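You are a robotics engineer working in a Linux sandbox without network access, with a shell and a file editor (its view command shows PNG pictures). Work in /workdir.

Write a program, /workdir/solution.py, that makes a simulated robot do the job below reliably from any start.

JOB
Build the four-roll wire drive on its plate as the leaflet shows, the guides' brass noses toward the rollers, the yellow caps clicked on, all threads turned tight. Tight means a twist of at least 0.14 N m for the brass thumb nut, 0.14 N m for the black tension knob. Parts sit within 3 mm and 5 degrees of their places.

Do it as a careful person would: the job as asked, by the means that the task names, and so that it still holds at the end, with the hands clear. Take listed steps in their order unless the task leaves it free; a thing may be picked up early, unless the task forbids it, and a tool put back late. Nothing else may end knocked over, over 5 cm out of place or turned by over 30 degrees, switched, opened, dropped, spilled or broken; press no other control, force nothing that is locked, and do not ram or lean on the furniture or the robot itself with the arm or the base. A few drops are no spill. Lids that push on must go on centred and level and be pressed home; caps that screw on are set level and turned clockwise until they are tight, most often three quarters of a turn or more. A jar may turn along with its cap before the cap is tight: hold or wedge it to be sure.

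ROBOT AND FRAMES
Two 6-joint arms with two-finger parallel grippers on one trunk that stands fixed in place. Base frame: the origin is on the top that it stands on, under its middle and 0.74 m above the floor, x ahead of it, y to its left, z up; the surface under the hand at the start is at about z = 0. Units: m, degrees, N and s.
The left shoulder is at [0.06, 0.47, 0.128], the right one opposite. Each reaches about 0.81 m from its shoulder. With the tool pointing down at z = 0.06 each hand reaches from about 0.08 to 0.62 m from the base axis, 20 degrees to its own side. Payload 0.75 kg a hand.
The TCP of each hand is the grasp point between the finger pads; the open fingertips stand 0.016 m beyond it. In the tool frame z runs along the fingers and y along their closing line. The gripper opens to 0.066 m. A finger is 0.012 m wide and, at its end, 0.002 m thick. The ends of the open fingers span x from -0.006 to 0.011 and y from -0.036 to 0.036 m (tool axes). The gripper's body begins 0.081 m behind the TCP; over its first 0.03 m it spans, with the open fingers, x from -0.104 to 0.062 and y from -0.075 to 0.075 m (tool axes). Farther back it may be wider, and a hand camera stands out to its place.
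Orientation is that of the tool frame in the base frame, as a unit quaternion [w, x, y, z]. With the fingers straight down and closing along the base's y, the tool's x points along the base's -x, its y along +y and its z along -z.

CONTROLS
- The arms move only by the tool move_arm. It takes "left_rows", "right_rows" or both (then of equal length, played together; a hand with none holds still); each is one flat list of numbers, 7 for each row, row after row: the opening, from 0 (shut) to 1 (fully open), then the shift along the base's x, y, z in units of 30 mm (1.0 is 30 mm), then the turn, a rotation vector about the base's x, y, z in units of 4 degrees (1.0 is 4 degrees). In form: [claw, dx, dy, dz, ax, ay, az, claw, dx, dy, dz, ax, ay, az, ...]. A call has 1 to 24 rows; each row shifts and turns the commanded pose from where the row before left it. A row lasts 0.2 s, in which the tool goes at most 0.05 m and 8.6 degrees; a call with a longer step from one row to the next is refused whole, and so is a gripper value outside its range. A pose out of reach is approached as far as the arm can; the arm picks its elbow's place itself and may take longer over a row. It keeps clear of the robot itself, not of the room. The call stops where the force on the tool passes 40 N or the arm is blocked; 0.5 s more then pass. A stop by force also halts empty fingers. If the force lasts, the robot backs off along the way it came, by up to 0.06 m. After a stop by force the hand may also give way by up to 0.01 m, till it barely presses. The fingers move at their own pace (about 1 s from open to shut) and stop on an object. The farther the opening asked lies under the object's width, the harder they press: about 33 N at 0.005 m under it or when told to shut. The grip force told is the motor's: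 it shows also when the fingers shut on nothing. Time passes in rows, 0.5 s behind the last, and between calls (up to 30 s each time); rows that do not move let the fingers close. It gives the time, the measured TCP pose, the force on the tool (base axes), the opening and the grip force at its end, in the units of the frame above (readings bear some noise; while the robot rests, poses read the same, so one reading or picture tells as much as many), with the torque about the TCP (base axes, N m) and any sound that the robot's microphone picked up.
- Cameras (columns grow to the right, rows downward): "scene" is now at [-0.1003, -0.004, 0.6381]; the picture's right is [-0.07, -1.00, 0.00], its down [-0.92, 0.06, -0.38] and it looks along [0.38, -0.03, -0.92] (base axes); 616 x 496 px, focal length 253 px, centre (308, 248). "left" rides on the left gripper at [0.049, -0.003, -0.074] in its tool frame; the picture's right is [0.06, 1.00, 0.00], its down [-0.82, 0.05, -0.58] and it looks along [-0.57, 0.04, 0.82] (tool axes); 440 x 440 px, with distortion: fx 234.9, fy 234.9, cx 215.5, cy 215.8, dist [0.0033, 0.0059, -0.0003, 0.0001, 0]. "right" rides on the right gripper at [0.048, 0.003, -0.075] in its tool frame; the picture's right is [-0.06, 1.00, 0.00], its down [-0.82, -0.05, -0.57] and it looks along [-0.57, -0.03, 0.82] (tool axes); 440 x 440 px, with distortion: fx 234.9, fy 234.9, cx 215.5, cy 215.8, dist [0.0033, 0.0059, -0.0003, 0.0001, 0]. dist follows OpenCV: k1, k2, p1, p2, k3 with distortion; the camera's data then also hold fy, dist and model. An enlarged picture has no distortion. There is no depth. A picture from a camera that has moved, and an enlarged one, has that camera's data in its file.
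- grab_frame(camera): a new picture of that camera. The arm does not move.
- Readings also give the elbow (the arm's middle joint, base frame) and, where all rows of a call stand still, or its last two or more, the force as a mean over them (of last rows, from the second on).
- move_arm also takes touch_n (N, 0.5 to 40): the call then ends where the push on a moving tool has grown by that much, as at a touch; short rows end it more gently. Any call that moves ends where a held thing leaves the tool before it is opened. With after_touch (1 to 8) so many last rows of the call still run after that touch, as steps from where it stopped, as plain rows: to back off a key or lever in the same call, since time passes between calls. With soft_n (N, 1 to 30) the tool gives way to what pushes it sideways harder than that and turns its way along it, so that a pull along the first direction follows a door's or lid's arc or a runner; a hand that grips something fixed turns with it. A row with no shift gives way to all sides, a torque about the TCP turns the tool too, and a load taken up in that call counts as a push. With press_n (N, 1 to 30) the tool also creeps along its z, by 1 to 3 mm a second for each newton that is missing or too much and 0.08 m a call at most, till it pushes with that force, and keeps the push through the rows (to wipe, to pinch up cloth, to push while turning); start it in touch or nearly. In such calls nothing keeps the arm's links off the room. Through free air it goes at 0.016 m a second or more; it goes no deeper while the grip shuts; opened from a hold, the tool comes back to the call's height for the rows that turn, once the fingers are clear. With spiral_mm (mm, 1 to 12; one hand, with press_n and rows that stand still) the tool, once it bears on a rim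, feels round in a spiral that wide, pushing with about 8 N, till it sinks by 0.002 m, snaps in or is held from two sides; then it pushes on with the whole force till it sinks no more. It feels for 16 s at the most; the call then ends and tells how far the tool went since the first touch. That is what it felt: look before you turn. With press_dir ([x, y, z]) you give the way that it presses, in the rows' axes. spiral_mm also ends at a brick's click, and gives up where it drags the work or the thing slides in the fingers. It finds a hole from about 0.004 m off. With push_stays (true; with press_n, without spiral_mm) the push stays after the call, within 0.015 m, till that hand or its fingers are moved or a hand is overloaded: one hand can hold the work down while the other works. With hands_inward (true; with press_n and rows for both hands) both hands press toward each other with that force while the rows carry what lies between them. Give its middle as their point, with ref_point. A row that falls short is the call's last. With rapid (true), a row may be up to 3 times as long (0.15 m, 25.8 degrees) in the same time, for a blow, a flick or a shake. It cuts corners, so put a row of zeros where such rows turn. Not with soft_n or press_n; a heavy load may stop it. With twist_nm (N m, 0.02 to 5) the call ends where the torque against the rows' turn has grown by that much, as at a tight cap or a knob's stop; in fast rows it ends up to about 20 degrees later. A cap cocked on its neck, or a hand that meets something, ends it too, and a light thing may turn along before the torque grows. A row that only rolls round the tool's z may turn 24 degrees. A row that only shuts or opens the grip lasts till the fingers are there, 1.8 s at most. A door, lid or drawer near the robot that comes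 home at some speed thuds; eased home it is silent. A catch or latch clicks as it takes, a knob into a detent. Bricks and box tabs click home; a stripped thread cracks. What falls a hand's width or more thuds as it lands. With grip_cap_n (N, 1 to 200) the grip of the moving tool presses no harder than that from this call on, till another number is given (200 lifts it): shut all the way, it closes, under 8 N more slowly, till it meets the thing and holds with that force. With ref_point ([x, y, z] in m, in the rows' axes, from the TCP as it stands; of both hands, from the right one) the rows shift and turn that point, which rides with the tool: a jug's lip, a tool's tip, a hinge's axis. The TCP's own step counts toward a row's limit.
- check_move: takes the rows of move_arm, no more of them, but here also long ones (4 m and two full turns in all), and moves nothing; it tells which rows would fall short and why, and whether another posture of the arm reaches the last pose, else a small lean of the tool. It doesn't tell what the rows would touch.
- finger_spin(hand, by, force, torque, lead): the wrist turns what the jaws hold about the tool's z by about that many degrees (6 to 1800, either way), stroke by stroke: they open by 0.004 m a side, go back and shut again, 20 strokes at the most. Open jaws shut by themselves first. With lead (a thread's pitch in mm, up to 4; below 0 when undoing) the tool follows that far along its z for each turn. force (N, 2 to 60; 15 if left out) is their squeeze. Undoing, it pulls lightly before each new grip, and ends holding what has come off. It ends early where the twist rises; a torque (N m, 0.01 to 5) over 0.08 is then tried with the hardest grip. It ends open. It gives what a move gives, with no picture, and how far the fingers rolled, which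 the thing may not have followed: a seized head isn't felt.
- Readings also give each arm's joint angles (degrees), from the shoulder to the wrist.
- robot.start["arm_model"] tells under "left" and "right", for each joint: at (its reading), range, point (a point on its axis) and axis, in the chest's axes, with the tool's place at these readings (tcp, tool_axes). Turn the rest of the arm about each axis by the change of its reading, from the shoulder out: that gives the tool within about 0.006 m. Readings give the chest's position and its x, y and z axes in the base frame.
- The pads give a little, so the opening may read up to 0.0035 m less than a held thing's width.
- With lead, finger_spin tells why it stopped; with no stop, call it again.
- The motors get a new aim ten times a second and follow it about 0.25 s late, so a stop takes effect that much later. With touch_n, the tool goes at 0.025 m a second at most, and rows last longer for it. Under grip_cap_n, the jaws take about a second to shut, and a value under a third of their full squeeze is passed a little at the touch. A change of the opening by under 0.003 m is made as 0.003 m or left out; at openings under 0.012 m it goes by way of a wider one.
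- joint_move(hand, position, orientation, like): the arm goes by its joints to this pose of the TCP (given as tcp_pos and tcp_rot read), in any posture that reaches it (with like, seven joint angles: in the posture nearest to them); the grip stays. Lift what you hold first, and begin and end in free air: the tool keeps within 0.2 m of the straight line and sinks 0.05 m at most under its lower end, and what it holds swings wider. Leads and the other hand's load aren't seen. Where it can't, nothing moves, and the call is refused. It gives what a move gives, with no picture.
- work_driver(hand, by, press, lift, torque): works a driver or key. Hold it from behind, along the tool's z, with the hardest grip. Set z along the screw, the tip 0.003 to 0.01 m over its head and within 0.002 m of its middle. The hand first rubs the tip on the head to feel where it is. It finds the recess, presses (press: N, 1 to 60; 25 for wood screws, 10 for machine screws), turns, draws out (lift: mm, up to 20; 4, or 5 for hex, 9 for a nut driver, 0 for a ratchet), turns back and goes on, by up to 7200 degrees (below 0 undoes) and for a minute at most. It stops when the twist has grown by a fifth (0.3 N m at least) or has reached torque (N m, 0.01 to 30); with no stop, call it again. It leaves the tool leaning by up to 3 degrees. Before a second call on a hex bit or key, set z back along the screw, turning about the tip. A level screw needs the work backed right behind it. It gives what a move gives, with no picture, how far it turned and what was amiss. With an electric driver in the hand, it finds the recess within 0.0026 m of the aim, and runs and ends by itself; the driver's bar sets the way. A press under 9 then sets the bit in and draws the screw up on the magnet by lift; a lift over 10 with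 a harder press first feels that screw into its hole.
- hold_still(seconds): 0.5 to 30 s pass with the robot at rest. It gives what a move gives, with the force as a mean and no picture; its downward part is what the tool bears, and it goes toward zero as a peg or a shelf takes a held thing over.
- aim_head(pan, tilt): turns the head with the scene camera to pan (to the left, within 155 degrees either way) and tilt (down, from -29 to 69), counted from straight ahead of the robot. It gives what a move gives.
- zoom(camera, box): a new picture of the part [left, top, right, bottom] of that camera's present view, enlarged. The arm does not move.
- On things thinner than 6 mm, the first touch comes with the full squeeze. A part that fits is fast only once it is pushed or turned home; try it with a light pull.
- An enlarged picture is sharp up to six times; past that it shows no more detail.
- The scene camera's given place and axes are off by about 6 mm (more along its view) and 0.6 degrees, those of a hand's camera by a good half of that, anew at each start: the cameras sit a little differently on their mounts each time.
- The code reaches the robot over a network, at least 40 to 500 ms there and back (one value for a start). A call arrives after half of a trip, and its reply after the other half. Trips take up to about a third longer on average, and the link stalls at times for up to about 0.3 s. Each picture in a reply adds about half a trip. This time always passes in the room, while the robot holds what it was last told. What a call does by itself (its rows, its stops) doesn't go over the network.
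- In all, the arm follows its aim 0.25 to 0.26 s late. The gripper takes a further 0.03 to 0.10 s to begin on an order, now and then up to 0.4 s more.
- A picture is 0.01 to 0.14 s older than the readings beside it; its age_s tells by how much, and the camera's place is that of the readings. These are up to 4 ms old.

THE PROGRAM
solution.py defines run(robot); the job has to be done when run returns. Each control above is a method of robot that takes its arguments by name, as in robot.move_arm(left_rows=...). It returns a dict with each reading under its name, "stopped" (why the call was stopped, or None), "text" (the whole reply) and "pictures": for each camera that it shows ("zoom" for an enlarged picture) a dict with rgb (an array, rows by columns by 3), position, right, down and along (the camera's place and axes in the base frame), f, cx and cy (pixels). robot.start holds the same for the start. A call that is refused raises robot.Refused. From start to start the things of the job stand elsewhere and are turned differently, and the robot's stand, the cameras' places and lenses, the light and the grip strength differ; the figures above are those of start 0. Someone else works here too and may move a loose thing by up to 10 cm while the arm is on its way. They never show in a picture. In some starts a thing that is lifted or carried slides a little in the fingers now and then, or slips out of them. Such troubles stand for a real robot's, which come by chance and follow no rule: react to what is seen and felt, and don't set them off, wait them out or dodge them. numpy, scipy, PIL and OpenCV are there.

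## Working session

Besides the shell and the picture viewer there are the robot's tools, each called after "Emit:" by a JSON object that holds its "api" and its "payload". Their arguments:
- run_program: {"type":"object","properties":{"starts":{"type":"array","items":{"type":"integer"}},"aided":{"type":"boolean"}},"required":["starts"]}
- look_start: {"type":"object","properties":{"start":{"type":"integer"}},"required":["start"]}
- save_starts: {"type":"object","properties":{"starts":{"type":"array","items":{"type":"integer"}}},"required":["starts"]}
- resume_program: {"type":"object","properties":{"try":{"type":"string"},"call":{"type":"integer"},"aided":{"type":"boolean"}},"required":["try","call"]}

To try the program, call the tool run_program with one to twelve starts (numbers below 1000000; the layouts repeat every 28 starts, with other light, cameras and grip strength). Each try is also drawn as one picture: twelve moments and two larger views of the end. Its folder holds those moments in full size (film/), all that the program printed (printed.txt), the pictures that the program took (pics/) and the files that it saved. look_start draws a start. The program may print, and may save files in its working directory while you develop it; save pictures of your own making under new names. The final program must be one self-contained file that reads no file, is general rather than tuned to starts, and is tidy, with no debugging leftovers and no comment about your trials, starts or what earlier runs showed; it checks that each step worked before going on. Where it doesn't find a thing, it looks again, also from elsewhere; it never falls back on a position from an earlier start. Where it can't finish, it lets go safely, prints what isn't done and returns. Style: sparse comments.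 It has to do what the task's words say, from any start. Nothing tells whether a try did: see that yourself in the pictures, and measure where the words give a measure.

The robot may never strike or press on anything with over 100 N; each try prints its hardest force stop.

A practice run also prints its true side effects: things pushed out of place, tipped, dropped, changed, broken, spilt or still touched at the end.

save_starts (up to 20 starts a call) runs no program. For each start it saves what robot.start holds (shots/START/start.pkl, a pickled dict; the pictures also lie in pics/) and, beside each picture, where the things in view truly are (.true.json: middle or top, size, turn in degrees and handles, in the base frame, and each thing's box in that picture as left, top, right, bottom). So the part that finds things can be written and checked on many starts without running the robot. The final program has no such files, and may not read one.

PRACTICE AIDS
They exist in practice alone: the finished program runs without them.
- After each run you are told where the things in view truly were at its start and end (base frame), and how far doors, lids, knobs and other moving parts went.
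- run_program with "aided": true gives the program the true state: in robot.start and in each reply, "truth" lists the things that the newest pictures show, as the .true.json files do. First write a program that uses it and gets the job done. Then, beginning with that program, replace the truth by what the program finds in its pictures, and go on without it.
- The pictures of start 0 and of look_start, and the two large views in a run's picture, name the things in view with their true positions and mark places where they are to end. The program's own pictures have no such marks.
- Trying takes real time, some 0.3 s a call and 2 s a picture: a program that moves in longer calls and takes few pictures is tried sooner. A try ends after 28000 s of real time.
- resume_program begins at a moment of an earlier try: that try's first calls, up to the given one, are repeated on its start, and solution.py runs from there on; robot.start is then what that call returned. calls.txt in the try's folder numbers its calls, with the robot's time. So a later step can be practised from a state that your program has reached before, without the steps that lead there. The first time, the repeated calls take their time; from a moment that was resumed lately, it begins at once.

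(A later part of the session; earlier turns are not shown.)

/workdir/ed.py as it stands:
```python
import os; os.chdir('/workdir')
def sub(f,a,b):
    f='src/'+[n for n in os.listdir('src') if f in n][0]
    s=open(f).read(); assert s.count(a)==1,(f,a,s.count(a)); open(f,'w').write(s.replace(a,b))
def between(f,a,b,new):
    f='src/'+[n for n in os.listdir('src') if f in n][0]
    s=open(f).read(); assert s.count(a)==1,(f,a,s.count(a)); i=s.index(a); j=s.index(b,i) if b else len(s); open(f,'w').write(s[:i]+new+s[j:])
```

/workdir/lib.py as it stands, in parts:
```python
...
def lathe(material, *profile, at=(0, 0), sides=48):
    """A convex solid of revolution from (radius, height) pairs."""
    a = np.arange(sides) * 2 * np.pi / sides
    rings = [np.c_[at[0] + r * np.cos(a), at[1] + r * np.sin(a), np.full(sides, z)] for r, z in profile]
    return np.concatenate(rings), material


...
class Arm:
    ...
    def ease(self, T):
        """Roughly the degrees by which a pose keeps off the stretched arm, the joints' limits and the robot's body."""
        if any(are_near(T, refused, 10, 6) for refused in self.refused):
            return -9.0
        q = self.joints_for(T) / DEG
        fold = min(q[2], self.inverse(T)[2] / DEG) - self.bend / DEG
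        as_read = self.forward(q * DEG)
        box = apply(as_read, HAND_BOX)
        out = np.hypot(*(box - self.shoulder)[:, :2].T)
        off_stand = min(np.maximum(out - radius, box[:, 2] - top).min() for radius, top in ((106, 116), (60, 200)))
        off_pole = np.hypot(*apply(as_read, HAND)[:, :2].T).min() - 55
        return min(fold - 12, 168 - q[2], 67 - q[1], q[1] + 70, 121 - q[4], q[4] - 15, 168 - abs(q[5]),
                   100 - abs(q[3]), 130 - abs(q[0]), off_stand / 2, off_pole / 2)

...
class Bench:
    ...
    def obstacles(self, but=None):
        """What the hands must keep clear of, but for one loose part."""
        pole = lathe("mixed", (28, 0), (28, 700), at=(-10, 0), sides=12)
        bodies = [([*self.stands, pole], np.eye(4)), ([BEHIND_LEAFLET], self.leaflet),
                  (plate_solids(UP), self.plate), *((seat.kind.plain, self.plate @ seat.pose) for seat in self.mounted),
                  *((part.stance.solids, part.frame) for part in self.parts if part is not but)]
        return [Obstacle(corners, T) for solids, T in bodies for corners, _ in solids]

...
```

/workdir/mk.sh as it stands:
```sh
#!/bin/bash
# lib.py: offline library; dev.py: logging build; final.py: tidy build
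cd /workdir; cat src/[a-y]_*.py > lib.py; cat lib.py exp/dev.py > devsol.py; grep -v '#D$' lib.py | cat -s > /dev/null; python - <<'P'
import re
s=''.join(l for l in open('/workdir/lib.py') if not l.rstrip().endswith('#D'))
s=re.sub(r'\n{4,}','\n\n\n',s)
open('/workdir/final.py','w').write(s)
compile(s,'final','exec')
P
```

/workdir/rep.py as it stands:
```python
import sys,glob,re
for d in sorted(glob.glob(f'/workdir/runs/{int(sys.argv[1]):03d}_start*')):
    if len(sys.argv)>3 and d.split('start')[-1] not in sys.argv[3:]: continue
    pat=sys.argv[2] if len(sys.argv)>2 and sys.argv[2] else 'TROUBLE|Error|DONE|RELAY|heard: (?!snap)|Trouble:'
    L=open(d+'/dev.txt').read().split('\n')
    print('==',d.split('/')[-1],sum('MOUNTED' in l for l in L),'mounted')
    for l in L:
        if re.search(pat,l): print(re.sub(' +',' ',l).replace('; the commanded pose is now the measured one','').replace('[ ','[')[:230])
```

```bash
cd /workdir && sed -n 300,600p src/g_job.py
```

```text
            q = arm.joints_for(tool)
            q[1] += (seat.top - seat.entry + 10) / arm.jacobian(q, load.foot[:3, 3])[2, 1]
            self.travel(arm, arm.true_pose(q))
            before = load.hold
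            if not load.measure() or tilt_of(inv(before) @ load.hold) < 2:
                return

    def line_up(self, seat):
        """Inches the load until it would sink right onto its peg; gives the plate's pose as last seen."""
        arm, load = self.arm, self.load
        point = load.foot[:3, 3]
        for attempt in range(11):
            plate = self.locate()
            foot = arm.tool @ load.foot
            miss = apply(plate, (*seat.aim, seat.entry)) - foot[:3, 3]
            spare = -miss[2] - (seat.top - seat.entry)
            miss += miss[2] * arm.sinking(point)
            spin = wrap(yaw_of(plate @ seat.pose) - yaw_of(foot)) * seat.kind.is_guide
            log('  align', miss[:2], spare, spin) #D
            if np.hypot(*miss[:2]) < 0.5 + 0.01 * attempt ** 2 and spare < 9 and abs(spin) < 1.2:
                return plate
            arm.inch(miss + (0 if 2 < spare < 8 else spare - 5) * arm.sinking(point), point, spin, True)
        raise Trouble(f"the {seat.name} could not be lined up")

    def enter(self, seat):
        """Starts the load on its peg."""
        arm, load = self.arm, self.load
        self.hover_over(seat)
        plate = self.line_up(seat)
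        point = load.foot[:3, 3]
        arm.sink(self.foot_height(plate) - seat.entry + 6, point)
        log('PUSH', seat.name, self.where(seat, plate), arm.force) #D
        for wiggle, reach in ((2, 3.5), (4, 2.0)):
            foot = inv(plate) @ arm.tool @ load.foot
            if foot[2, 3] > seat.entry - 2.5 and np.hypot(*foot[:2, 3] - seat.at) < reach:
                arm.press(2.5, point, wiggle)
                log('WIGGLE', wiggle, self.where(seat, plate), arm.force) #D
        load.measure()
        plate = self.locate()
        foot = inv(plate) @ arm.tool @ load.foot
        depth = seat.entry - foot[2, 3]
        log('ENTERED', seat.entry, self.where(seat, plate), arm.force) #D
        if depth < 1.5 or np.hypot(*foot[:2, 3] - seat.at) > min(3.5, 2 + 0.3 * depth) or tilt_of(foot) > 8:
            raise Trouble(f"the {seat.name} did not go onto its peg")
        return plate

    def push_home(self, seat, plate):
        arm, load = self.arm, self.load
        arm.glide(plate @ seat.pose @ inv(load.foot), speed=6, free=False)
        for force, wiggle in ((3, 0), (4, 2), (7, 4)):
            arm.press(force, load.foot[:3, 3], wiggle)
            load.measure()
            plate = self.locate()
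            log('PRESSED', force, seat.height, self.where(seat, plate), arm.force) #D
            if self.foot_height(plate) < seat.height + 1.5:
                return
        raise Trouble(f"the {seat.name} did not go home")

    @property
    def is_clicked(self):
        return self.bench.sounds[-1:] == ["snap"]

    def click(self, seat):
        """Presses on a cap with the shut fingertips until it is heard to snap in."""
        arm = self.arm
        arm.grip(0)
        tips = np.array([2.5 - np.clip(arm.tool[2, 0] / DEG, -5, 5), 0, FINGERTIP])
        for _ in range(4):
            miss = apply(self.locate([seat]), (*seat.at, seat.height + CAP.height)) - apply(arm.tool, tips)
            aside = miss + miss[2] * arm.sinking(tips)
            log('  over cap', miss, aside) #D
            if np.hypot(*aside[:2]) < 1.5:
                break
            arm.inch(aside, tips)
        arm.sink(-miss[2], tips)
        for force in (16, 22, 27):
            arm.press(force, tips)
            log('CLICK', force, self.bench.sounds, apply(inv(self.bench.plate) @ arm.tool, tips)) #D
            if self.is_clicked:
                break
        arm.sink(-20, tips)
        arm.grip(FULL_OPENING)
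        if not self.is_clicked:
            raise Trouble(f"the {seat.name} did not click on")

    def catch_thread(self, seat):
        """Gives the first turn under a light push, and tries it with a light pull."""
        arm, load = self.arm, self.load
        point = load.foot[:3, 3]
        arm.send([arm.inverse(raised(arm.aim, -4))])
        arm.roll_to(STROKE_END)
        arm.relax()
        low = arm.tool[2, 3]
        arm.sink(-6, point)
        log('PULL', arm.tool[2, 3] - low, arm.force) #D
        if arm.tool[2, 3] > low + 3.5:
            raise Trouble(f"the {seat.name} did not catch its thread")
        load.is_fast = True
        arm.relax()

    def regrip(self, roll):
        """Opens the fingers, rolls the wrist back and takes the load again, a little lower."""
        arm = self.arm
        arm.grip(self.load.grasp.opening)
        drop = (arm.roll - roll) / 360
        stopped = arm.roll_to(roll)
        arm.send([arm.inverse(raised(arm.aim, -drop))])
        arm.grip(0)
        if stopped or not self.load.is_held:
            raise Trouble(f"the fingers lost the {self.load.kind.name}")

    def tighten(self, seat):
        """Runs a thread down stroke by stroke, until it takes the twist."""
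        arm = self.arm
        for _ in range(14):
            self.regrip(-STROKE_END)
            stopped = arm.roll_to(STROKE_END, twist_nm=0.1)
            log('STROKE', arm.roll, arm.twist, self.where(seat, self.bench.plate), arm.force, arm.width) #D
            if stopped and self.takes_twist():
                return
        raise Trouble(f"the {seat.name} does not get tight")

    def takes_twist(self):
        """Turns on in small steps; tells whether the twist came to be well above the one asked for."""
        self.regrip(-60)
        twists = []
        for roll in range(-57, -15, 3):
            self.arm.roll_to(roll)
            twists.append(self.arm.twist - WRIST_FRICTION)
            if len(twists) >= 3 and np.mean(twists[-3:]) > 1.6 * TIGHT:
                break
        log('TWISTS', np.array(twists), self.arm.force, self.arm.width) #D
        return np.mean(twists[-3:]) > 1.6 * TIGHT or np.mean(twists[-8:]) > 1.1 * TIGHT

    def inspect(self, seat):
        """The seat's pose as the working hand sees it; None if its part is not there."""
        view, kind = self.arm.look(), seat.kind
        plate = self.bench.see_plate(view, seats=[seat])
        T = (plate.T if plate else inv(view.pose) @ self.bench.plate) @ seat.pose
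        if kind is MIDDLE_GUIDE:
            evidence = Fit(view, kind.plain, T, [0.3, 0.3, 0.5, 0.1, 0.1, 1], (3, 2), before=view.fingers, spacing=2.0).support
        else:
            evidence = Colours(view, view.fingers).share_coloured(kind.standing, T, kind.material)
        log('INSPECT', seat.name, evidence) #D
        return view.pose @ T if evidence > 0.4 else None

    def take_on_peg(self, seat):
        """Looks at a seat again and takes hold of the part on it; tells whether there was one."""
        mounts = self.mounts(seat)
        if not mounts:
            raise Trouble(f"no hand gets at the {seat.name}")
        (arm, _), (_, grasp) = min(mounts.items(), key=lambda item: item[1][0])
        arm.opening = grasp.opening
        self.travel(arm, arm.aloft(raised(grasp.tool(self.bench.plate @ seat.pose), seat.entry - seat.height + 25), 0))
        T = self.inspect(seat)
        if T is None:
            return False
        view = arm.look()
        guesses = [inv(view.pose) @ raised(T, height) for height in np.arange(0, seat.entry - seat.height + 2, 1.5)]
        T = view.pose @ sweep(view, seat.kind.plain, guesses, 2, 1, before=view.fingers)[0]
        arm.glide(raised(grasp.tool(T), 2), speed=10)
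        self.close_on(grasp, self.locate([seat]) @ raised(seat.pose, (inv(self.bench.plate) @ T)[2, 3] - seat.height))
        self.load.is_fast = seat.kind in THREADED or self.is_clicked
        self.load.measure()
        return True

    def take_for(self, seat):
        """Gets a part into a hand in such a grasp that it can go onto the seat."""
        for _ in range(4):
            if not self.load:
                self.fetch(seat)
            mount = self.mounts(seat).get((self.arm, self.load.grasp.style))
            if mount and not self.load.is_askew and self.load.misses < 2:
                self.load.grasp = mount[1]
                return
            self.set_down(seat)
        raise Trouble(f"no grasp suits the {seat.name}")

    def bring(self, seat):
        """Gets the seat's part onto its peg, from wherever an earlier attempt has left it; gives the plate's pose."""
        if self.begun and not self.load:
            self.begun = self.take_on_peg(seat)
            if self.begun:
                return self.locate()
        self.take_for(seat)
        self.begun = True
        return self.enter(seat)

    def install(self, seat):
        plate = self.bring(seat)
        if seat.kind in THREADED:
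            if not self.load.is_fast:
                self.catch_thread(seat)
            self.tighten(seat)
        elif seat.kind is not CAP:
            self.push_home(seat, plate)
        self.let_go()
        if self.inspect(seat) is None:
            raise Trouble(f"the {seat.name} did not stay in its place")
        if seat.kind is CAP:
            self.click(seat)
        elif seat.kind in THREADED:
            self.arm.back_off(20)

    def recover(self):
        """Gets the hand clear after a trouble, keeping hold of a loose part, or looking where it has fallen."""
        arm, load = self.arm, self.load
        is_lost = load and not load.is_fast and not load.is_held
        if load and (is_lost or load.is_fast):
            self.load = None
            arm.grip(min(FULL_OPENING, max(load.grasp.opening, arm.width + 8)))
        elif load:
            load.misses += 1
        arm.back_off(np.clip(CARRY_HEIGHT - arm.tool[2, 3], 10, 50))
        if is_lost:
            self.bench.upset.add(load.kind)
            self.travel(arm, arm.park)
            self.bench.survey()

    def fill(self, seat):
        """Installs a seat's part, in as many attempts as that takes."""
        self.tried, self.relayed, self.begun = Counter(), [], False
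        self.bench.sounds.clear()
        for arm in self.bench.arms:
            arm.refused.clear()
        for attempt in range(ATTEMPTS):
            try:
                if attempt:
                    self.recover()
                return self.install(seat)
            except (Trouble, self.robot.Refused) as trouble:
                log('TROUBLE', seat.name, trouble) #D
                if attempt == ATTEMPTS - 1:
                    raise

    def build(self):
        self.bench.set_up()
        for seat in SEATS:
            self.fill(seat)
            self.bench.mounted.append(seat)
            log('MOUNTED', seat.name) #D
        self.travel(self.arm, self.arm.park)

    def give_up(self, seat):
        """Sets down what is in the hand and takes both hands clear."""
        for _ in range(3):
            with suppress(Trouble, self.robot.Refused):
                self.recover()
                if self.load:
                    self.set_down(seat)
                    self.arm.back_off(50)
                for arm in self.bench.arms:
                    arm.jump(arm.aloft(arm.tool, CARRY_HEIGHT))
                    arm.jump(arm.park)
                return

    def where(self, seat, plate): #D
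        return step_of(inv(plate @ upright((*seat.at, 0), yaw_of(seat.pose))) @ self.arm.tool @ self.load.foot) / UNITS #D


def run(robot):
    robot = Proxy(robot) #D
    job = Job(robot)
    try:
        job.build()
        print("The wire drive is built.")
        log('DONE') #D
    except Exception as trouble:
        log(traceback.format_exc()) #D
        open_seats = [seat for seat in SEATS if seat not in job.bench.mounted]
        print(f"Stopped: {trouble}. Not done: {', '.join(seat.name for seat in open_seats) or 'nothing'}.")
        job.give_up(open_seats[0] if open_seats else None)
    finally: dump() #D
```

```bash
cd /workdir && cat src/b_shapes.py; cat t45.py; cat t50.py
```

```text
# ---------------------------------------------------------------- shapes

# Typical colour and how much its brightness varies. "face" and "side" give edges of any colour, "mixed" gives none.
MATERIALS = {
    "table": ((118, 120, 112), 0.2), "plate": ((122, 122, 122), 0.15), "steel": ((135, 135, 135), 0.35),
    "black": ((30, 31, 33), 0.4), "brass": ((135, 100, 35), 0.5), "cream": ((165, 152, 122), 0.12),
    "white": ((175, 173, 168), 0.1), "red": ((170, 35, 30), 0.3), "green": ((30, 115, 50), 0.3),
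    "blue": ((35, 80, 140), 0.3), "orange": ((200, 70, 10), 0.3), "yellow": ((190, 150, 20), 0.3),
    "face": (None, 0), "side": (None, 0), "mixed": (None, 0),
}


def lathe(material, *profile, at=(0, 0), sides=48):
    """A convex solid of revolution from (radius, height) pairs."""
    a = np.arange(sides) * 2 * np.pi / sides
    rings = [np.c_[at[0] + r * np.cos(a), at[1] + r * np.sin(a), np.full(sides, z)] for r, z in profile]
    return np.concatenate(rings), material


def block(material, xs, ys, zs, bevel=0.0):
    low, high = np.sort([xs, ys, zs]).T
    signs = np.array([(x, y, z) for x in (-1, 1) for y in (-1, 1) for z in (-1, 1)])
    ways = np.r_[np.eye(3), (1 - np.eye(3)) / np.sqrt(2)]
    return np.concatenate([(low + high) / 2 + signs * ((high - low) / 2 - bevel + bevel * w) for w in ways]), material


def teeth(material, count, *sections):
    """Ribs round the z axis from (radius, half width, low, high) sections."""
    rib = np.array([(r, side * half, z) for r, half, *zs in sections for side in (-1, 1) for z in zs])
    return [(apply(upright((0, 0, 0), 360 * k / count), rib), material) for k in range(count)]


def fingers(opening):
    """Both fingers in the tool frame."""
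    tip = [(x, y, 16) for x in (-1.62, 8.27) for y in (0, 1.73)]
    waist = [(x, y, -35) for x in (-20.16, 18.52) for y in (5.17, 24.26)]
    root = [(x, y, z) for x, z in ((-34, -74), (-16, -82), (37, -60), (38, -68)) for y in (7, 30)]
    return [((np.array(corners) + [0, opening / 2, 0]) * [1, side, 1], material)
            for corners, material in ((tip + waist, "black"), (waist + root, "mixed")) for side in (-1, 1)]


def level(solid, height, way=1):
    """A solid of revolution laid along x at some height."""
    corners, material = solid
    return corners[:, [2, 0, 1]] * [way, 1, 1] + [0, 0, height], material


# Each part has a plain shape, to find it on the table, and a fine one, to measure it from close by.
def gear(material, root, count):
    bore, flank = ([], "black") if material == "black" else ([lathe("black", (5.5, 21.5))], "side")
    plain = [lathe(material, (root + 0.9, 0), (root + 0.9, 9.6)), lathe(material, (10.9, 10), (10.9, 21.8)), *bore]
    fine = []
    for look, heights in ((flank, (0, 9.4)), ("face", (9.4,))):
        fine += [lathe(look, *((root, z) for z in heights))]
        fine += teeth(look, count, (root - 0.5, 1.02, *heights), (root + 1.65, 0.45, *heights))
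    return plain, fine + [lathe("side", (10.9, 9.4), (10.9, 21.5)), lathe("face", (10.77, 22)), lathe("side", (5.53, 22))]


def roller(material):
    ring = [lathe(material, (17.4, 12)), lathe("steel", (12.6, 12))]
    return ([lathe("steel", (18.5, 0), (18.5, 11.3), (17.8, 12)), *ring],
            [lathe("mixed", (19.5, 0), (19.5, 12)), lathe("steel", (18.5, 12)), *ring])


def guide(material, *ways):
    def body(look, low=0):
        return block(look, (-11.12, 11.12), (-6.69, 6.69), (low, 32), 0.85)

    noses = [level(lathe("brass", (3.42, 11.5), (1.66, 19.91), sides=12), 20, way) for way in ways]
    slot = block("side", (-7.6, 7.6), (-3, 3), (0, 0))
    if material == "white":
        return ([slot, *noses, body("side"), block("white", (-10.9, 10.9), (-6.5, 6.5), (0.2, 31.8))],
                [body("side"), *noses, body("side", 28)])
    hole = level(lathe("black", (2.88, -11.5), sides=24), 20)
    return [slot, *noses, body(material)], [body(material), *noses, hole, body(material, 28)]


def cap():
    body = lathe("yellow", (12.93, 0.17), (12.93, 11.05), (11.03, 13))
    return [body], [body, lathe("face", (11.03, 13))]


def nut():
    flange, head = lathe("brass", (13.48, 0.22), (13.48, 2.5)), ((11.8, 17.15), (11.8, 28), (10.4, 29))
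    return ([flange, lathe("brass", (7, 2), (7, 18)), lathe("brass", *head)],
            [flange, lathe("face", (13.2, 3.05)), lathe("side", *head)])


def knob():
    stem = lathe("black", (9.75, 0.4), (9.75, 17))
    return ([stem, lathe("black", (13.7, 16), (13.7, 31), (12.5, 32))],
            [stem, lathe("black", (13.06, 16), (13.06, 30.74)), *teeth("black", 10, (12.56, 3.2, 16, 30.74), (14.3, 0.6, 16, 30.74)),
             lathe("face", (11.9, 32)), *teeth("face", 10, (11.4, 2.9, 32), (13.1, 0.55, 32))])


class Stance:
    """A way for a kind of part to rest on the table. Rest is its pose in an upright frame beneath its middle."""

    def __init__(self, kind, shape, turn=0, tilt=0):
        self.kind, self.is_lying = kind, tilt != 0
        self.rest = np.eye(4)
        if self.is_lying:
            tipped = pose(turn=rot([0, -tilt * DEG, 0])) @ upright((0, 0, -kind.height / 2), turn)
            self.rest = raised(tipped, -min(apply(tipped, corners)[:, 2].min() for corners, _ in shape))
        self.solids = [(apply(self.rest, corners), material) for corners, material in shape]
        for corners, material in self.solids:
            if material == "white":  # only the upper face is brighter than the table
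                corners[corners[:, 2] < np.median(corners[:, 2])] = corners[corners[:, 2].argmax()]
        self.height = max(corners[:, 2].max() for corners, _ in self.solids)
        self.period = 360 if self.is_lying else int(kind.period * kind.is_guide)
        self.period *= tilt != 180 or kind.is_guide

    def seen(self, T):
        """The solids back to front, for a camera that sees the frame at T."""
        if not (self.kind.is_guide or self.is_lying):
            return self.solids
        return sorted(self.solids, key=lambda solid: -np.linalg.norm(apply(T, solid[0].mean(0))))


class Kind:
    """A kind of part: its looks, its height, where the fingertips take it and how it may lie after a fall."""

    def __init__(self, name, material, shapes, height, grip_width, grip_height, period=0.0, lying=()):
        self.name, self.material, self.height, self.period = name, material, height, period
        self.grip_width, self.grip_height = grip_width, grip_height
        self.is_guide = period >= 180
        self.colours = (material, "brass") if material == "white" else (material,)
        self.standing, self.lying = Stance(self, shapes[0]), [Stance(self, shapes[0], *way) for way in lying]
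        self.plain, self.fine = self.standing.solids, shapes[1]


# Turns and tilts of a fallen part: on its side or its head; a guide also on a nose and either edge, or on its back.
ROUND = [(0, 90), (0, 180)]
TWO_NOSED = [(90, 90), (0, 180), (180, 131), (180, 63)]
ONE_NOSED = TWO_NOSED + [(-90, 90), (0, 90)]

DRIVE_GEAR = Kind("cream drive gear", "cream", gear("cream", 21.4, 30), 22, 22, 12, period=360 / 30, lying=ROUND + [(0, 134)])
HUB_GEAR = Kind("black hub gear", "black", gear("black", 18.02, 26), 22, 22, 12, period=360 / 26, lying=ROUND + [(0, 125)])
FEED_ROLLER = Kind("red feed roller", "red", roller("red"), 12, 37, 2)
PRESSURE_ROLLER = Kind("green pressure roller", "green", roller("green"), 12, 37, 2)
INLET_GUIDE = Kind("blue inlet guide", "blue", guide("blue", 1), 32, 14, 14, period=360, lying=ONE_NOSED)
MIDDLE_GUIDE = Kind("white middle guide", "white", guide("white", 1, -1), 32, 14, 14, period=180, lying=TWO_NOSED)
OUTLET_GUIDE = Kind("orange outlet guide", "orange", guide("orange", 1), 32, 14, 14, period=360, lying=ONE_NOSED)
CAP = Kind("yellow axle cap", "yellow", cap(), 13, 26, 2.5, lying=ROUND)
NUT = Kind("brass thumb nut", "brass", nut(), 29, 24, 16, lying=[(0, 93), (0, 180)])
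KNOB = Kind("black tension knob", "black", knob(), 32, 28.5, 16, period=36, lying=ROUND)
KINDS = (DRIVE_GEAR, HUB_GEAR, FEED_ROLLER, PRESSURE_ROLLER, INLET_GUIDE, MIDDLE_GUIDE, OUTLET_GUIDE, CAP, NUT, KNOB)
GEARS, THREADED = (DRIVE_GEAR, HUB_GEAR), (NUT, KNOB)


class Seat:
    """Where a part ends, in the plate frame. Its foot meets the peg at entry and clears it at top."""

    def __init__(self, kind, where, at, height, entry, top, yaw=0.0):
        self.kind, self.name = kind, f"{kind.name} ({where})"
        self.at, self.height, self.entry, self.top = np.array(at, float), height, entry, top
        self.pose = upright((*at, height), yaw)
        self.aim = self.at + (0.3 if kind is PRESSURE_ROLLER else 0, 0)


# The plate frame: origin on its top under the middle guide, x toward the motor, y toward WIRE IN.
PLATE_HEIGHT = 42.0
FRONT_AXLES = {"front left": (-18.75, 38), "front right": (-18.75, -38)}
REAR_AXLES = {"rear left": (18.75, 38), "rear right": (18.75, -38)}
STUDS = {"left": (53, 86), "right": (53, -86)}
STEPS = [
    [Seat(DRIVE_GEAR, "front", (-37, 0), 2, 24.3, 24.3)],
    [Seat(HUB_GEAR, where, at, 2, 24, 33) for where, at in (FRONT_AXLES | REAR_AXLES).items()],
    [Seat(kind, where, at, 12, 24, 33)
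     for kind, axles in ((FEED_ROLLER, FRONT_AXLES), (PRESSURE_ROLLER, REAR_AXLES)) for where, at in axles.items()],
    [Seat(MIDDLE_GUIDE, "middle", (0, 0), 0, 10, 10, 90), Seat(INLET_GUIDE, "left", (0, 80), 0, 10, 10, -90),
     Seat(OUTLET_GUIDE, "right", (0, -80), 0, 10, 10, 90)],
    [Seat(CAP, where, at, 24, 32, 32) for where, at in REAR_AXLES.items()],
    [Seat(NUT, where, at, 24, 33.4, 33.4) for where, at in FRONT_AXLES.items()],
    [Seat(KNOB, where, at, 26, 37.5, 37.5) for where, at in STUDS.items()],
]
SEATS = [seat for step in STEPS for seat in step]

LEAFLET_LEAN = 26.0
LEAFLET = [block("mixed", (-5, 3), (-216, 216), (-5, 320))]
BEHIND_LEAFLET = block("mixed", (-3, 200), (-220, 220), (0, 320))


def plate_solids(eye, mounted=()):
    """The plate and the parts on it, back to front as seen from the eye (in the plate frame)."""
    solids = [block("mixed", (-62, 66), (-104, 104), (-40, -8)), block("mixed", (-13, 13), (-126, 126), (-40, -34)),
              block("mixed", (-73, 79), (-115, 115), (-8, 0)), block("plate", (-70, 75), (-111, 111), (0, 0)),
              level(lathe("mixed", (28, 74), (28, 160), sides=16), -16)]
    solids += [block("black", (43, 56.9), (8.05 * side, 80 * side), (0, 3.4), 0.9) for side in (-1, 1)]
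    solids += [block("black", (40, 65.8), (73.05 * side, 99 * side), (0, 3.9), 0.9) for side in (-1, 1)]
    stacks = {(0, y): [block("black", (-2.45, 2.45), (y - 6.95, y + 6.95), (0, 10.1), 0.9)] for y in (-80, 0, 80)}
    for at in [(-37, 0), *FRONT_AXLES.values(), *REAR_AXLES.values()]:
        solids.append(lathe("brass", (8.7, 0), (9.03, 0.3), (9.03, 1.7), (8.7, 2), at=at, sides=32))
        stacks[at] = [lathe("mixed", (5.3, 2), (5.3, 24), (3.3, 33 if at[1] else 24), at=at, sides=16)]
    for at in STUDS.values():
        stacks[at] = [lathe("mixed", (9.5, 4), (10.7, 26.5), at=at, sides=16),
                      lathe("mixed", (3.3, 26), (3.3, 38), at=at, sides=12)]
    for seat in mounted:
        swollen = seat.pose @ np.diag([1.06, 1.06, 1.02, 1])
        stacks[tuple(seat.at)] += [(apply(swollen, corners), "mixed") for corners, _ in seat.kind.plain]
    for at in sorted(stacks, key=lambda at: -np.hypot(*(at - eye[:2]))):
        solids += stacks[at]
    return solids


from vt import *
import sys
run,s=map(int,sys.argv[1:3]); L,j=replay(run,s); b=j.bench; allp=b.parts
for kind in map(eval,sys.argv[3:]):
  k=[i for i,x in enumerate(SEATS) if x.kind is kind][0]; b.upset={kind}
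  b.mounted=SEATS[:k]; b.parts=[p for p in allp if p.kind not in {x.kind for x in b.mounted}]
  for part in [p for p in b.parts if p.kind is kind]:
    P=j.picks(part)
    print(part.pose[:3,3],yaw_of(part.pose),b.plate[:3,3],len(P),sorted((round(float(c),1),a.side,st,g.turn,round(float(g.room),1),round(a.ease(g.tool(part.pose)))) for (a,st),(c,g) in P.items())[:5])
    if len(P)>3: continue
    ob=b.obstacles(part); R=[]
    for turn in range(0,360,90 if kind.is_guide else 15):
      for lean in range(-35,36,5):
       for e in(-1,1):
        g=Grasp(kind,turn,lean,0,e); T=g.tool(part.pose)
        bo=clearance(ob,apply(T,HAND)); f=max(float(clearance(ob,apply(T,finger_points(g.span+2*gap))).round(1)) for gap in PICK_GAPS); ea=[round(a.ease(T)) for a in b.arms]
        R.append((min((bo-10)/2,f-1.5,max(ea)),turn,lean,e,'body',round(bo),'fing',f,ea,'pole',round(np.hypot(*apply(T,HAND)[:,:2].T).min())))
    for r in sorted(R)[::-1][:6]: print('   ',*r[1:])
from vt import *
import sys
from multiprocessing import Pool
def go(a):
    run,s,ki=a
    L,j=replay(run,s); b=j.bench; kind=KINDS[ki]; k=[i for i,x in enumerate(SEATS) if x.kind is kind][0]
    b.mounted=SEATS[:k]; b.parts=[]
    solid=[Obstacle(plate_solids(UP)[i][0],b.plate) for i in (0,1,4)]+[Obstacle(c,np.eye(4)) for c,_ in b.stands]
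    rng=np.random.default_rng(s); n=0; bad=[]; edge=0; tot=0
    while n<120:
        p=np.array([rng.uniform(0,b.plate[0,3]+210),rng.uniform(-480,480),0]); c=clearance(solid,p[None],100)
        if c<max(kind.grip_width/2,15)+10 or np.hypot(*p[:2])<95 or np.hypot(*(p-b.plate[:3,3])[:2])>470: continue
        tot+=1
        if c>50: continue
        n+=1; part=Part(kind.standing,upright(p,rng.uniform(0,360))); b.upset=set()
        if j.picks(part): continue
        b.upset={kind}
        if j.picks(part): edge+=1
        else: bad.append(p[:2].round().astype(int).tolist())
    return s,b.plate[:2,3].round(),kind.name,tot,edge,bad
for r in Pool(2).imap(go,[(27,s,k) for s in (14,15,17) for k in (1,2,6,7,8)]): print(*r)
```

```bash
cd /workdir && cp -r src src_029 && python - <<'P'
from ed import *
sub('arm',"[:, :2].T).min() - 55","[:, :2].T).min() - 36")
sub('bench','''        pole = lathe("mixed", (28, 0), (28, 700), at=(-10, 0), sides=12)
        bodies = [([*self.stands, pole], np.eye(4))''','''        pole = [lathe("mixed", (31, 0), (31, 102), sides=12), lathe("mixed", (28, 0), (28, 700), at=(-10, 0), sides=12)]
        bodies = [(self.stands + pole, np.eye(4))''')
P
./mk.sh && python t45.py 27 14 OUTLET_GUIDE CAP | cut -c1-400 && timeout 550 python t50.py | cut -c1-300
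```

```text
[130.74  59.79  -0.01] -171.01544672634196 [214.59 -30.71  42.01] 4 [(9.8, 'right', (2, -1, 180), 180, 3.0, 12), (10.1, 'left', (2, -1, 180), 180, 3.0, 11), (11.5, 'right', (-2, -1, 180), 180, 2.0, 15), (11.8, 'left', (-2, -1, 180), 180, 2.0, 14)]
[ 301.88 -353.11   -0.03] 0.0 [214.59 -30.71  42.01] 24 [(2.0, 'right', (0, 0, 0), 30, 12.0, 30), (2.2, 'right', (-10, 0, 0), 30, 12.0, 41), (2.5, 'right', (10, 0, 0), 30, 12.0, 18), (2.9, 'right', (-20, 0, 0), 30, 12.0, 48), (3.3, 'right', (20, 0, 0), 330, 12.0, 23)]
[123.28  -7.54   0.03] 0.0 [214.59 -30.71  42.01] 4 [(9.8, 'right', (2, -1, 0), 0, 4.4, 4), (9.9, 'left', (2, -1, 0), 0, 4.4, 4), (13.6, 'left', (-2, -1, 0), 0, 1.7, 8), (13.6, 'right', (-2, -1, 0), 0, 1.7, 8)]
14 [215. -31.] black hub gear 896 0 []
14 [215. -31.] red feed roller 968 3 []
14 [215. -31.] orange outlet guide 896 2 [[306, 36]]
14 [215. -31.] yellow axle cap 896 2 []
14 [215. -31.] brass thumb nut 896 0 []
15 [210.  22.] black hub gear 860 0 []
15 [210.  22.] red feed roller 963 3 []
15 [210.  22.] orange outlet guide 860 0 []
15 [210.  22.] yellow axle cap 860 1 []
15 [210.  22.] brass thumb nut 860 0 []
17 [317.  73.] black hub gear 925 0 []
17 [317.  73.] red feed roller 1049 0 [[425, 12]]
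17 [317.  73.] orange outlet guide 925 2 []
17 [317.  73.] yellow axle cap 925 0 []
17 [317.  73.] brass thumb nut 925 0 []
```

```bash
cd /workdir && cp devsol.py solution.py
```

```text
(no output)
```

Emit:
{"api": "run_program", "payload": {"starts": [14,20,21,22,23]}}

```text
start 14: the program ran to its end; ended at 1379 s after 824 calls; force stops 0; side effects: none; picture: runs/030_start14/film.png
truly, at the start (base frame, m): cream drive gear middle [0.224, 0.28, 0.011], turned 82.0 degrees; black hub gear middle [0.338, 0.1, 0.011], turned 165.0 degrees; red feed roller middle [0.129, -0.103, 0.006], turned 3.0 degrees; black hub gear middle [0.15, 0.2, 0.011], turned 146.0 degrees; red feed roller middle [0.391, -0.428, 0.006], turned 61.0 degrees; black hub gear middle [0.381, -0.124, 0.011], turned 171.0 degrees; green pressure roller middle [0.213, -0.343, 0.006], turned 101.0 degrees; black hub gear middle [0.029, 0.328, 0.011], turned -148.0 degrees; green pressure roller middle [0.315, -0.244, 0.006], turned 20.0 degrees; blue inlet guide middle [0.27, 0.117, 0.016], turned 13.0 degrees; white middle guide middle [0.324, 0.365, 0.016], turned 156.0 degrees; orange outlet guide middle [0.127, 0.059, 0.016], turned 0.0 degrees; brass thumb nut middle [0.0, -0.254, 0.015], turned -82.0 degrees; brass thumb nut middle [0.414, -0.258, 0.015], turned 78.0 degrees; yellow axle cap middle [0.123, -0.006, 0.007], turned -121.0 degrees; yellow axle cap middle [0.302, -0.353, 0.007], turned 83.0 degrees
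truly, at the end (base frame, m): cream drive gear middle [0.178, -0.03, 0.055], turned 52.0 degrees; black hub gear middle [0.196, -0.068, 0.055], turned -179.0 degrees; red feed roller middle [0.197, -0.068, 0.06], turned -85.0 degrees; black hub gear middle [0.234, 0.008, 0.055], turned -169.0 degrees; red feed roller middle [0.196, 0.008, 0.06], turned 92.0 degrees; black hub gear middle [0.196, 0.008, 0.055], turned 142.0 degrees; green pressure roller middle [0.234, -0.068, 0.06], turned 85.0 degrees; black hub gear middle [0.234, -0.068, 0.055], turned -13.0 degrees; green pressure roller middle [0.234, 0.008, 0.06], turned 6.0 degrees; blue inlet guide middle [0.215, 0.045, 0.058], turned -90.0 degrees; white middle guide middle [0.215, -0.03, 0.058], turned 90.0 degrees; orange outlet guide middle [0.215, -0.105, 0.058], turned -90.0 degrees; brass thumb nut middle [0.196, -0.068, 0.081], turned -109.0 degrees; brass thumb nut middle [0.196, 0.008, 0.081], turned 82.0 degrees; yellow axle cap middle [0.234, -0.068, 0.073], turned -61.0 degrees; yellow axle cap middle [0.234, 0.008, 0.073], turned 128.0 degrees
The wire drive is built.

start 20: the program ran to its end; ended at 1738 s after 835 calls; force stops 0; side effects: none; picture: runs/030_start20/film.png
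truly, at the start (base frame, m): cream drive gear middle [0.083, 0.117, 0.011], turned -15.0 degrees; black hub gear middle [0.226, 0.254, 0.011], turned -51.0 degrees; red feed roller middle [0.484, 0.203, 0.006], turned 73.0 degrees; black hub gear middle [0.356, 0.372, 0.011], turned -164.0 degrees; red feed roller middle [0.103, 0.019, 0.006], turned -89.0 degrees; black hub gear middle [0.412, 0.144, 0.011], turned 11.0 degrees; green pressure roller middle [0.216, -0.301, 0.006], turned 97.0 degrees; black hub gear middle [0.326, 0.28, 0.011], turned -30.0 degrees; green pressure roller middle [0.307, -0.288, 0.006], turned -95.0 degrees; blue inlet guide middle [0.249, 0.458, 0.016], turned 30.0 degrees; white middle guide middle [0.397, 0.308, 0.016], turned -166.0 degrees; orange outlet guide middle [0.411, 0.394, 0.016], turned 140.0 degrees; brass thumb nut middle [0.222, -0.155, 0.015], turned 53.0 degrees; brass thumb nut middle [0.348, -0.097, 0.015], turned 164.0 degrees; yellow axle cap middle [0.268, -0.226, 0.007], turned -110.0 degrees; yellow axle cap middle [0.208, 0.028, 0.007], turned 8.0 degrees
truly, at the end (base frame, m): cream drive gear middle [0.278, 0.07, 0.055], turned -30.0 degrees; black hub gear middle [0.334, 0.108, 0.055], turned -36.0 degrees; red feed roller middle [0.297, 0.108, 0.06], turned 179.0 degrees; black hub gear middle [0.296, 0.032, 0.055], turned 167.0 degrees; red feed roller middle [0.296, 0.032, 0.06], turned -88.0 degrees; black hub gear middle [0.334, 0.032, 0.055], turned -15.0 degrees; green pressure roller middle [0.333, 0.032, 0.06], turned 83.0 degrees; black hub gear middle [0.296, 0.108, 0.055], turned -90.0 degrees; green pressure roller middle [0.334, 0.108, 0.06], turned -170.0 degrees; blue inlet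 guide middle [0.315, 0.146, 0.058], turned -90.0 degrees; white middle guide middle [0.315, 0.07, 0.058], turned 91.0 degrees; orange outlet guide middle [0.315, -0.005, 0.058], turned -90.0 degrees; brass thumb nut middle [0.296, 0.108, 0.081], turned 113.0 degrees; brass thumb nut middle [0.296, 0.032, 0.081], turned -178.0 degrees; yellow axle cap middle [0.334, 0.032, 0.074], turned 102.0 degrees; yellow axle cap middle [0.334, 0.108, 0.073], turned -51.0 degrees
The wire drive is built.

start 21: the program ran to its end; ended at 1277 s after 867 calls; force stops 0; side effects: none; picture: runs/030_start21/film.png
truly, at the start (base frame, m): cream drive gear middle [0.191, 0.135, 0.011], turned -101.0 degrees; black hub gear middle [0.409, 0.218, 0.011], turned -93.0 degrees; red feed roller middle [0.202, -0.14, 0.006], turned -62.0 degrees; black hub gear middle [0.449, 0.447, 0.011], turned -110.0 degrees; red feed roller middle [0.187, -0.253, 0.006], turned 131.0 degrees; black hub gear middle [0.341, 0.461, 0.011], turned -36.0 degrees; green pressure roller middle [0.357, -0.14, 0.006], turned 120.0 degrees; black hub gear middle [0.348, 0.351, 0.011], turned 101.0 degrees; green pressure roller middle [0.477, -0.275, 0.006], turned 66.0 degrees; blue inlet guide middle [0.437, 0.154, 0.016], turned -142.0 degrees; white middle guide middle [0.074, 0.253, 0.016], turned 162.0 degrees; orange outlet guide middle [0.325, 0.248, 0.016], turned 111.0 degrees; brass thumb nut middle [0.26, -0.363, 0.015], turned -174.0 degrees; brass thumb nut middle [0.162, -0.327, 0.015], turned -153.0 degrees; yellow axle cap middle [0.481, -0.038, 0.007], turned -90.0 degrees; yellow axle cap middle [0.5, -0.106, 0.007], turned -170.0 degrees
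truly, at the end (base frame, m): cream drive gear middle [0.278, 0.07, 0.055], turned -86.0 degrees; black hub gear middle [0.334, 0.032, 0.055], turned -135.0 degrees; red feed roller middle [0.296, 0.108, 0.06], turned -32.0 degrees; black hub gear middle [0.296, 0.108, 0.055], turned 161.0 degrees; red feed roller middle [0.297, 0.033, 0.06], turned -138.0 degrees; black hub gear middle [0.334, 0.108, 0.055], turned -63.0 degrees; green pressure roller middle [0.334, 0.033, 0.06], turned 105.0 degrees; black hub gear middle [0.296, 0.032, 0.055], turned 72.0 degrees; green pressure roller middle [0.333, 0.108, 0.06], turned 3.0 degrees; blue inlet guide middle [0.315, 0.145, 0.058], turned -90.0 degrees; white middle guide middle [0.315, 0.07, 0.058], turned 90.0 degrees; orange outlet guide middle [0.315, -0.006, 0.058], turned -90.0 degrees; brass thumb nut middle [0.296, 0.108, 0.081], turned -82.0 degrees; brass thumb nut middle [0.296, 0.032, 0.081], turned -148.0 degrees; yellow axle cap middle [0.334, 0.032, 0.073], turned -75.0 degrees; yellow axle cap middle [0.334, 0.108, 0.073], turned -138.0 degrees
The wire drive is built.

start 22: the program ran to its end; ended at 1522 s after 801 calls; force stops 0; side effects: none; picture: runs/030_start22/film.png
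truly, at the start (base frame, m): cream drive gear middle [0.098, -0.007, 0.011], turned -46.0 degrees; black hub gear middle [0.25, 0.272, 0.011], turned 51.0 degrees; red feed roller middle [0.554, -0.329, 0.006], turned -176.0 degrees; black hub gear middle [0.372, 0.127, 0.011], turned -174.0 degrees; red feed roller middle [0.391, -0.169, 0.006], turned -38.0 degrees; black hub gear middle [0.495, 0.116, 0.011], turned -167.0 degrees; green pressure roller middle [0.306, -0.287, 0.006], turned 53.0 degrees; black hub gear middle [0.474, 0.26, 0.011], turned -2.0 degrees; green pressure roller middle [0.225, -0.244, 0.006], turned 160.0 degrees; blue inlet guide middle [0.455, 0.022, 0.016], turned -52.0 degrees; white middle guide middle [0.202, 0.03, 0.016], turned 16.0 degrees; orange outlet guide middle [0.347, 0.204, 0.016], turned -15.0 degrees; brass thumb nut middle [0.248, -0.156, 0.015], turned 74.0 degrees; brass thumb nut middle [0.297, -0.438, 0.015], turned 40.0 degrees; yellow axle cap middle [0.186, -0.342, 0.007], turned 33.0 degrees; yellow axle cap middle [0.444, -0.102, 0.007], turned -104.0 degrees
truly, at the end (base frame, m): cream drive gear middle [0.278, -0.03, 0.055], turned -60.0 degrees; black hub gear middle [0.296, 0.008, 0.055], turned 8.0 degrees; red feed roller middle [0.297, 0.008, 0.06], turned -146.0 degrees; black hub gear middle [0.334, 0.008, 0.055], turned -141.0 degrees; red feed roller middle [0.296, -0.068, 0.06], turned -171.0 degrees; black hub gear middle [0.334, -0.068, 0.055], turned -153.0 degrees; green pressure roller middle [0.334, 0.008, 0.06], turned 52.0 degrees; black hub gear middle [0.296, -0.068, 0.055], turned -32.0 degrees; green pressure roller middle [0.334, -0.068, 0.06], turned 130.0 degrees;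 blue inlet guide middle [0.315, 0.046, 0.058], turned -90.0 degrees; white middle guide middle [0.315, -0.03, 0.058], turned 90.0 degrees; orange outlet guide middle [0.315, -0.106, 0.058], turned -90.0 degrees; brass thumb nut middle [0.296, -0.068, 0.081], turned 77.0 degrees; brass thumb nut middle [0.296, 0.008, 0.081], turned 89.0 degrees; yellow axle cap middle [0.334, 0.008, 0.073], turned 48.0 degrees; yellow axle cap middle [0.334, -0.068, 0.073], turned -132.0 degrees
The wire drive is built.

start 23: the program ran to its end; ended at 1148 s after 754 calls; force stops 0; side effects: none; picture: runs/030_start23/film.png
truly, at the start (base frame, m): cream drive gear middle [0.202, 0.341, 0.011], turned -120.0 degrees; black hub gear middle [0.145, -0.013, 0.011], turned 174.0 degrees; red feed roller middle [0.316, -0.299, 0.006], turned 165.0 degrees; black hub gear middle [0.2, 0.175, 0.011], turned -129.0 degrees; red feed roller middle [0.521, -0.214, 0.006], turned -120.0 degrees; black hub gear middle [0.273, 0.321, 0.011], turned 28.0 degrees; green pressure roller middle [0.174, -0.335, 0.006], turned 64.0 degrees; black hub gear middle [0.329, -0.118, 0.011], turned 18.0 degrees; green pressure roller middle [0.488, -0.388, 0.006], turned 162.0 degrees; blue inlet guide middle [0.422, 0.312, 0.016], turned -126.0 degrees; white middle guide middle [0.065, 0.1, 0.016], turned 120.0 degrees; orange outlet guide middle [0.431, 0.076, 0.016], turned 130.0 degrees; brass thumb nut middle [0.128, -0.176, 0.015], turned -126.0 degrees; brass thumb nut middle [0.285, -0.22, 0.015], turned 117.0 degrees; yellow axle cap middle [0.36, -0.211, 0.007], turned 174.0 degrees; yellow axle cap middle [0.192, -0.189, 0.007], turned -49.0 degrees
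truly, at the end (base frame, m): cream drive gear middle [0.228, 0.02, 0.055], turned -149.0 degrees; black hub gear middle [0.284, 0.058, 0.055], turned -171.0 degrees; red feed roller middle [0.246, 0.058, 0.06], turned 165.0 degrees; black hub gear middle [0.246, 0.058, 0.055], turned -160.0 degrees; red feed roller middle [0.246, -0.018, 0.06], turned 0.0 degrees; black hub gear middle [0.246, -0.018, 0.055], turned 13.0 degrees; green pressure roller middle [0.284, -0.018, 0.06], turned 49.0 degrees; black hub gear middle [0.284, -0.018, 0.055], turned -41.0 degrees; green pressure roller middle [0.284, 0.058, 0.06], turned 176.0 degrees; blue inlet guide middle [0.265, 0.096, 0.058], turned -90.0 degrees; white middle guide middle [0.265, 0.02, 0.058], turned 90.0 degrees; orange outlet guide middle [0.265, -0.056, 0.058], turned -89.0 degrees; brass thumb nut middle [0.246, -0.018, 0.081], turned -136.0 degrees; brass thumb nut middle [0.246, 0.058, 0.081], turned 154.0 degrees; yellow axle cap middle [0.284, 0.058, 0.073], turned -126.0 degrees; yellow axle cap middle [0.284, -0.018, 0.074], turned -48.0 degrees
The wire drive is built.
```

```bash
cd /workdir && python rep.py 30 'TROUBLE|Error|RELAY|UNSEEN|REFUSED|CLICK|TWISTS' 14 20 21 22 23 | cut -c1-210 | head -120
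```

```text
== 030_start14 18 mounted
[228 0] RELAY left [345. 120. 6.] False 255 20
[466 688] CLICK 16 ['snap'] [17.66 37.75 38.38]
[485 734] RELAY right [90. -180. 6.5] False 75 2
[521 793] CLICK 16 ['snap'] [18.37 -37.26 38.32]
[588 924] TWISTS [0.21 0.25 0.24] [2. 3.3 4.9] 22.7
[662 1063] TWISTS [0.24 0.24 0.24] [-0.3 0.7 0.9] 22.7
[737 1218] TWISTS [0.19 0.22 0.24 0.25] [-0.9 1.9 0.7] 27.4
[818 1367] TWISTS [0.26 0.21 0.26] [2. 3.6 0.9] 27.4
== 030_start20 18 mounted
[169 0] RELAY left [195. 120. 10.9] False 285 -10
[444 868] CLICK 16 ['snap'] [19.24 38.27 37.55]
[491 961] CLICK 16 ['snap'] [16.88 -38.61 38.95]
[503 0] RELAY right [180. 0. 14.5] False 90 0
[586 1180] TWISTS [0.17 0.22 0.17 0.25 0.24 0.28] [0. -2.5 0. ] 22.6
[674 1371] TWISTS [0.16 0.2 0.19 0.17 0.21 0.25 0.26] [-1. -1. -0.2] 22.6
[750 1545] TWISTS [0.21 0.24 0.25] [-1.5 0.9 2.1] 27.3
[829 1724] TWISTS [0.18 0.22 0.2 0.21 0.24 0.59] [0.9 0.7 0.4] 27.3
== 030_start21 18 mounted
[207 0] TROUBLE red feed roller (front left) the red feed roller (front left) did not go onto its peg
[284 0] TROUBLE green pressure roller (rear left) the green pressure roller (rear left) did not go onto its peg
[464 0] RELAY right [180. 0. 6.5] False 90 0
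[465 602] TROUBLE yellow axle cap (rear left) the right arm did not get there: stopped in row 19 (right hand): the held thing left the tool
[507 656] CLICK 16 ['snap'] [18.68 38.62 38.14]
[542 703] CLICK 16 ['snap'] [20.24 -38.51 39.86]
[552 0] RELAY right [180. 0. 14.5] False 90 0
[632 868] TWISTS [0.21 0.25 0.25] [-0.5 -0.5 0.2] 22.7
[707 997] TWISTS [0.19 0.23 0.24 0.25] [1.3 1.1 0.7] 22.7
[785 1132] TWISTS [0.22 0.19 0.24 0.24 0.24] [-1.6 -0.7 0.1] 27.5
[861 1266] TWISTS [0.19 0.2 0.26 0.25] [3.8 6.3 4.7] 27.5
== 030_start22 18 mounted
[264 0] TROUBLE red feed roller (front right) the red feed roller (front right) did not go onto its peg
[473 816] CLICK 16 ['snap'] [16.6 35.91 37.89]
[505 870] CLICK 16 ['snap'] [17.99 -38.99 37.46]
[576 1027] TWISTS [0.16 0.15 0.15 0.12 0.13 0.18 0.27 0.23] [-1.6 -6.9 0.4] 22.7
[654 1187] TWISTS [0.15 0.2 0.2 0.2 0.16 0.19 0.13 0.08 0.19 0.24 0.26] [0.1 -0.3 -2. ] 22.7
[724 1348] TWISTS [0.19 0.22 0.28] [3.1 -4.8 0.6] 27.7
[795 1509] TWISTS [0.22 0.23 0.26] [0.3 -0.9 0.1] 27.7
== 030_start23 18 mounted
[151 0] UNSEEN black hub gear [327.41 -118.97 -0.04] 0.92
[434 574] CLICK 16 ['snap'] [19.99 37.67 44.19]
[462 612] CLICK 16 ['snap'] [17.78 -39.38 39.73]
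[532 737] TWISTS [0.2 0.27 0.26] [0.3 -0.1 -0.6] 22.8
[600 862] TWISTS [0.21 0.23 0.26] [-0.7 -1.3 0.8] 22.4
[678 1004] TWISTS [0.16 0.21 0.21 0.26] [-0.8 1.6 0.8] 27.4
[748 1136] TWISTS [0.24 0.24 0.27] [1.3 1.8 0.6] 27.4
```

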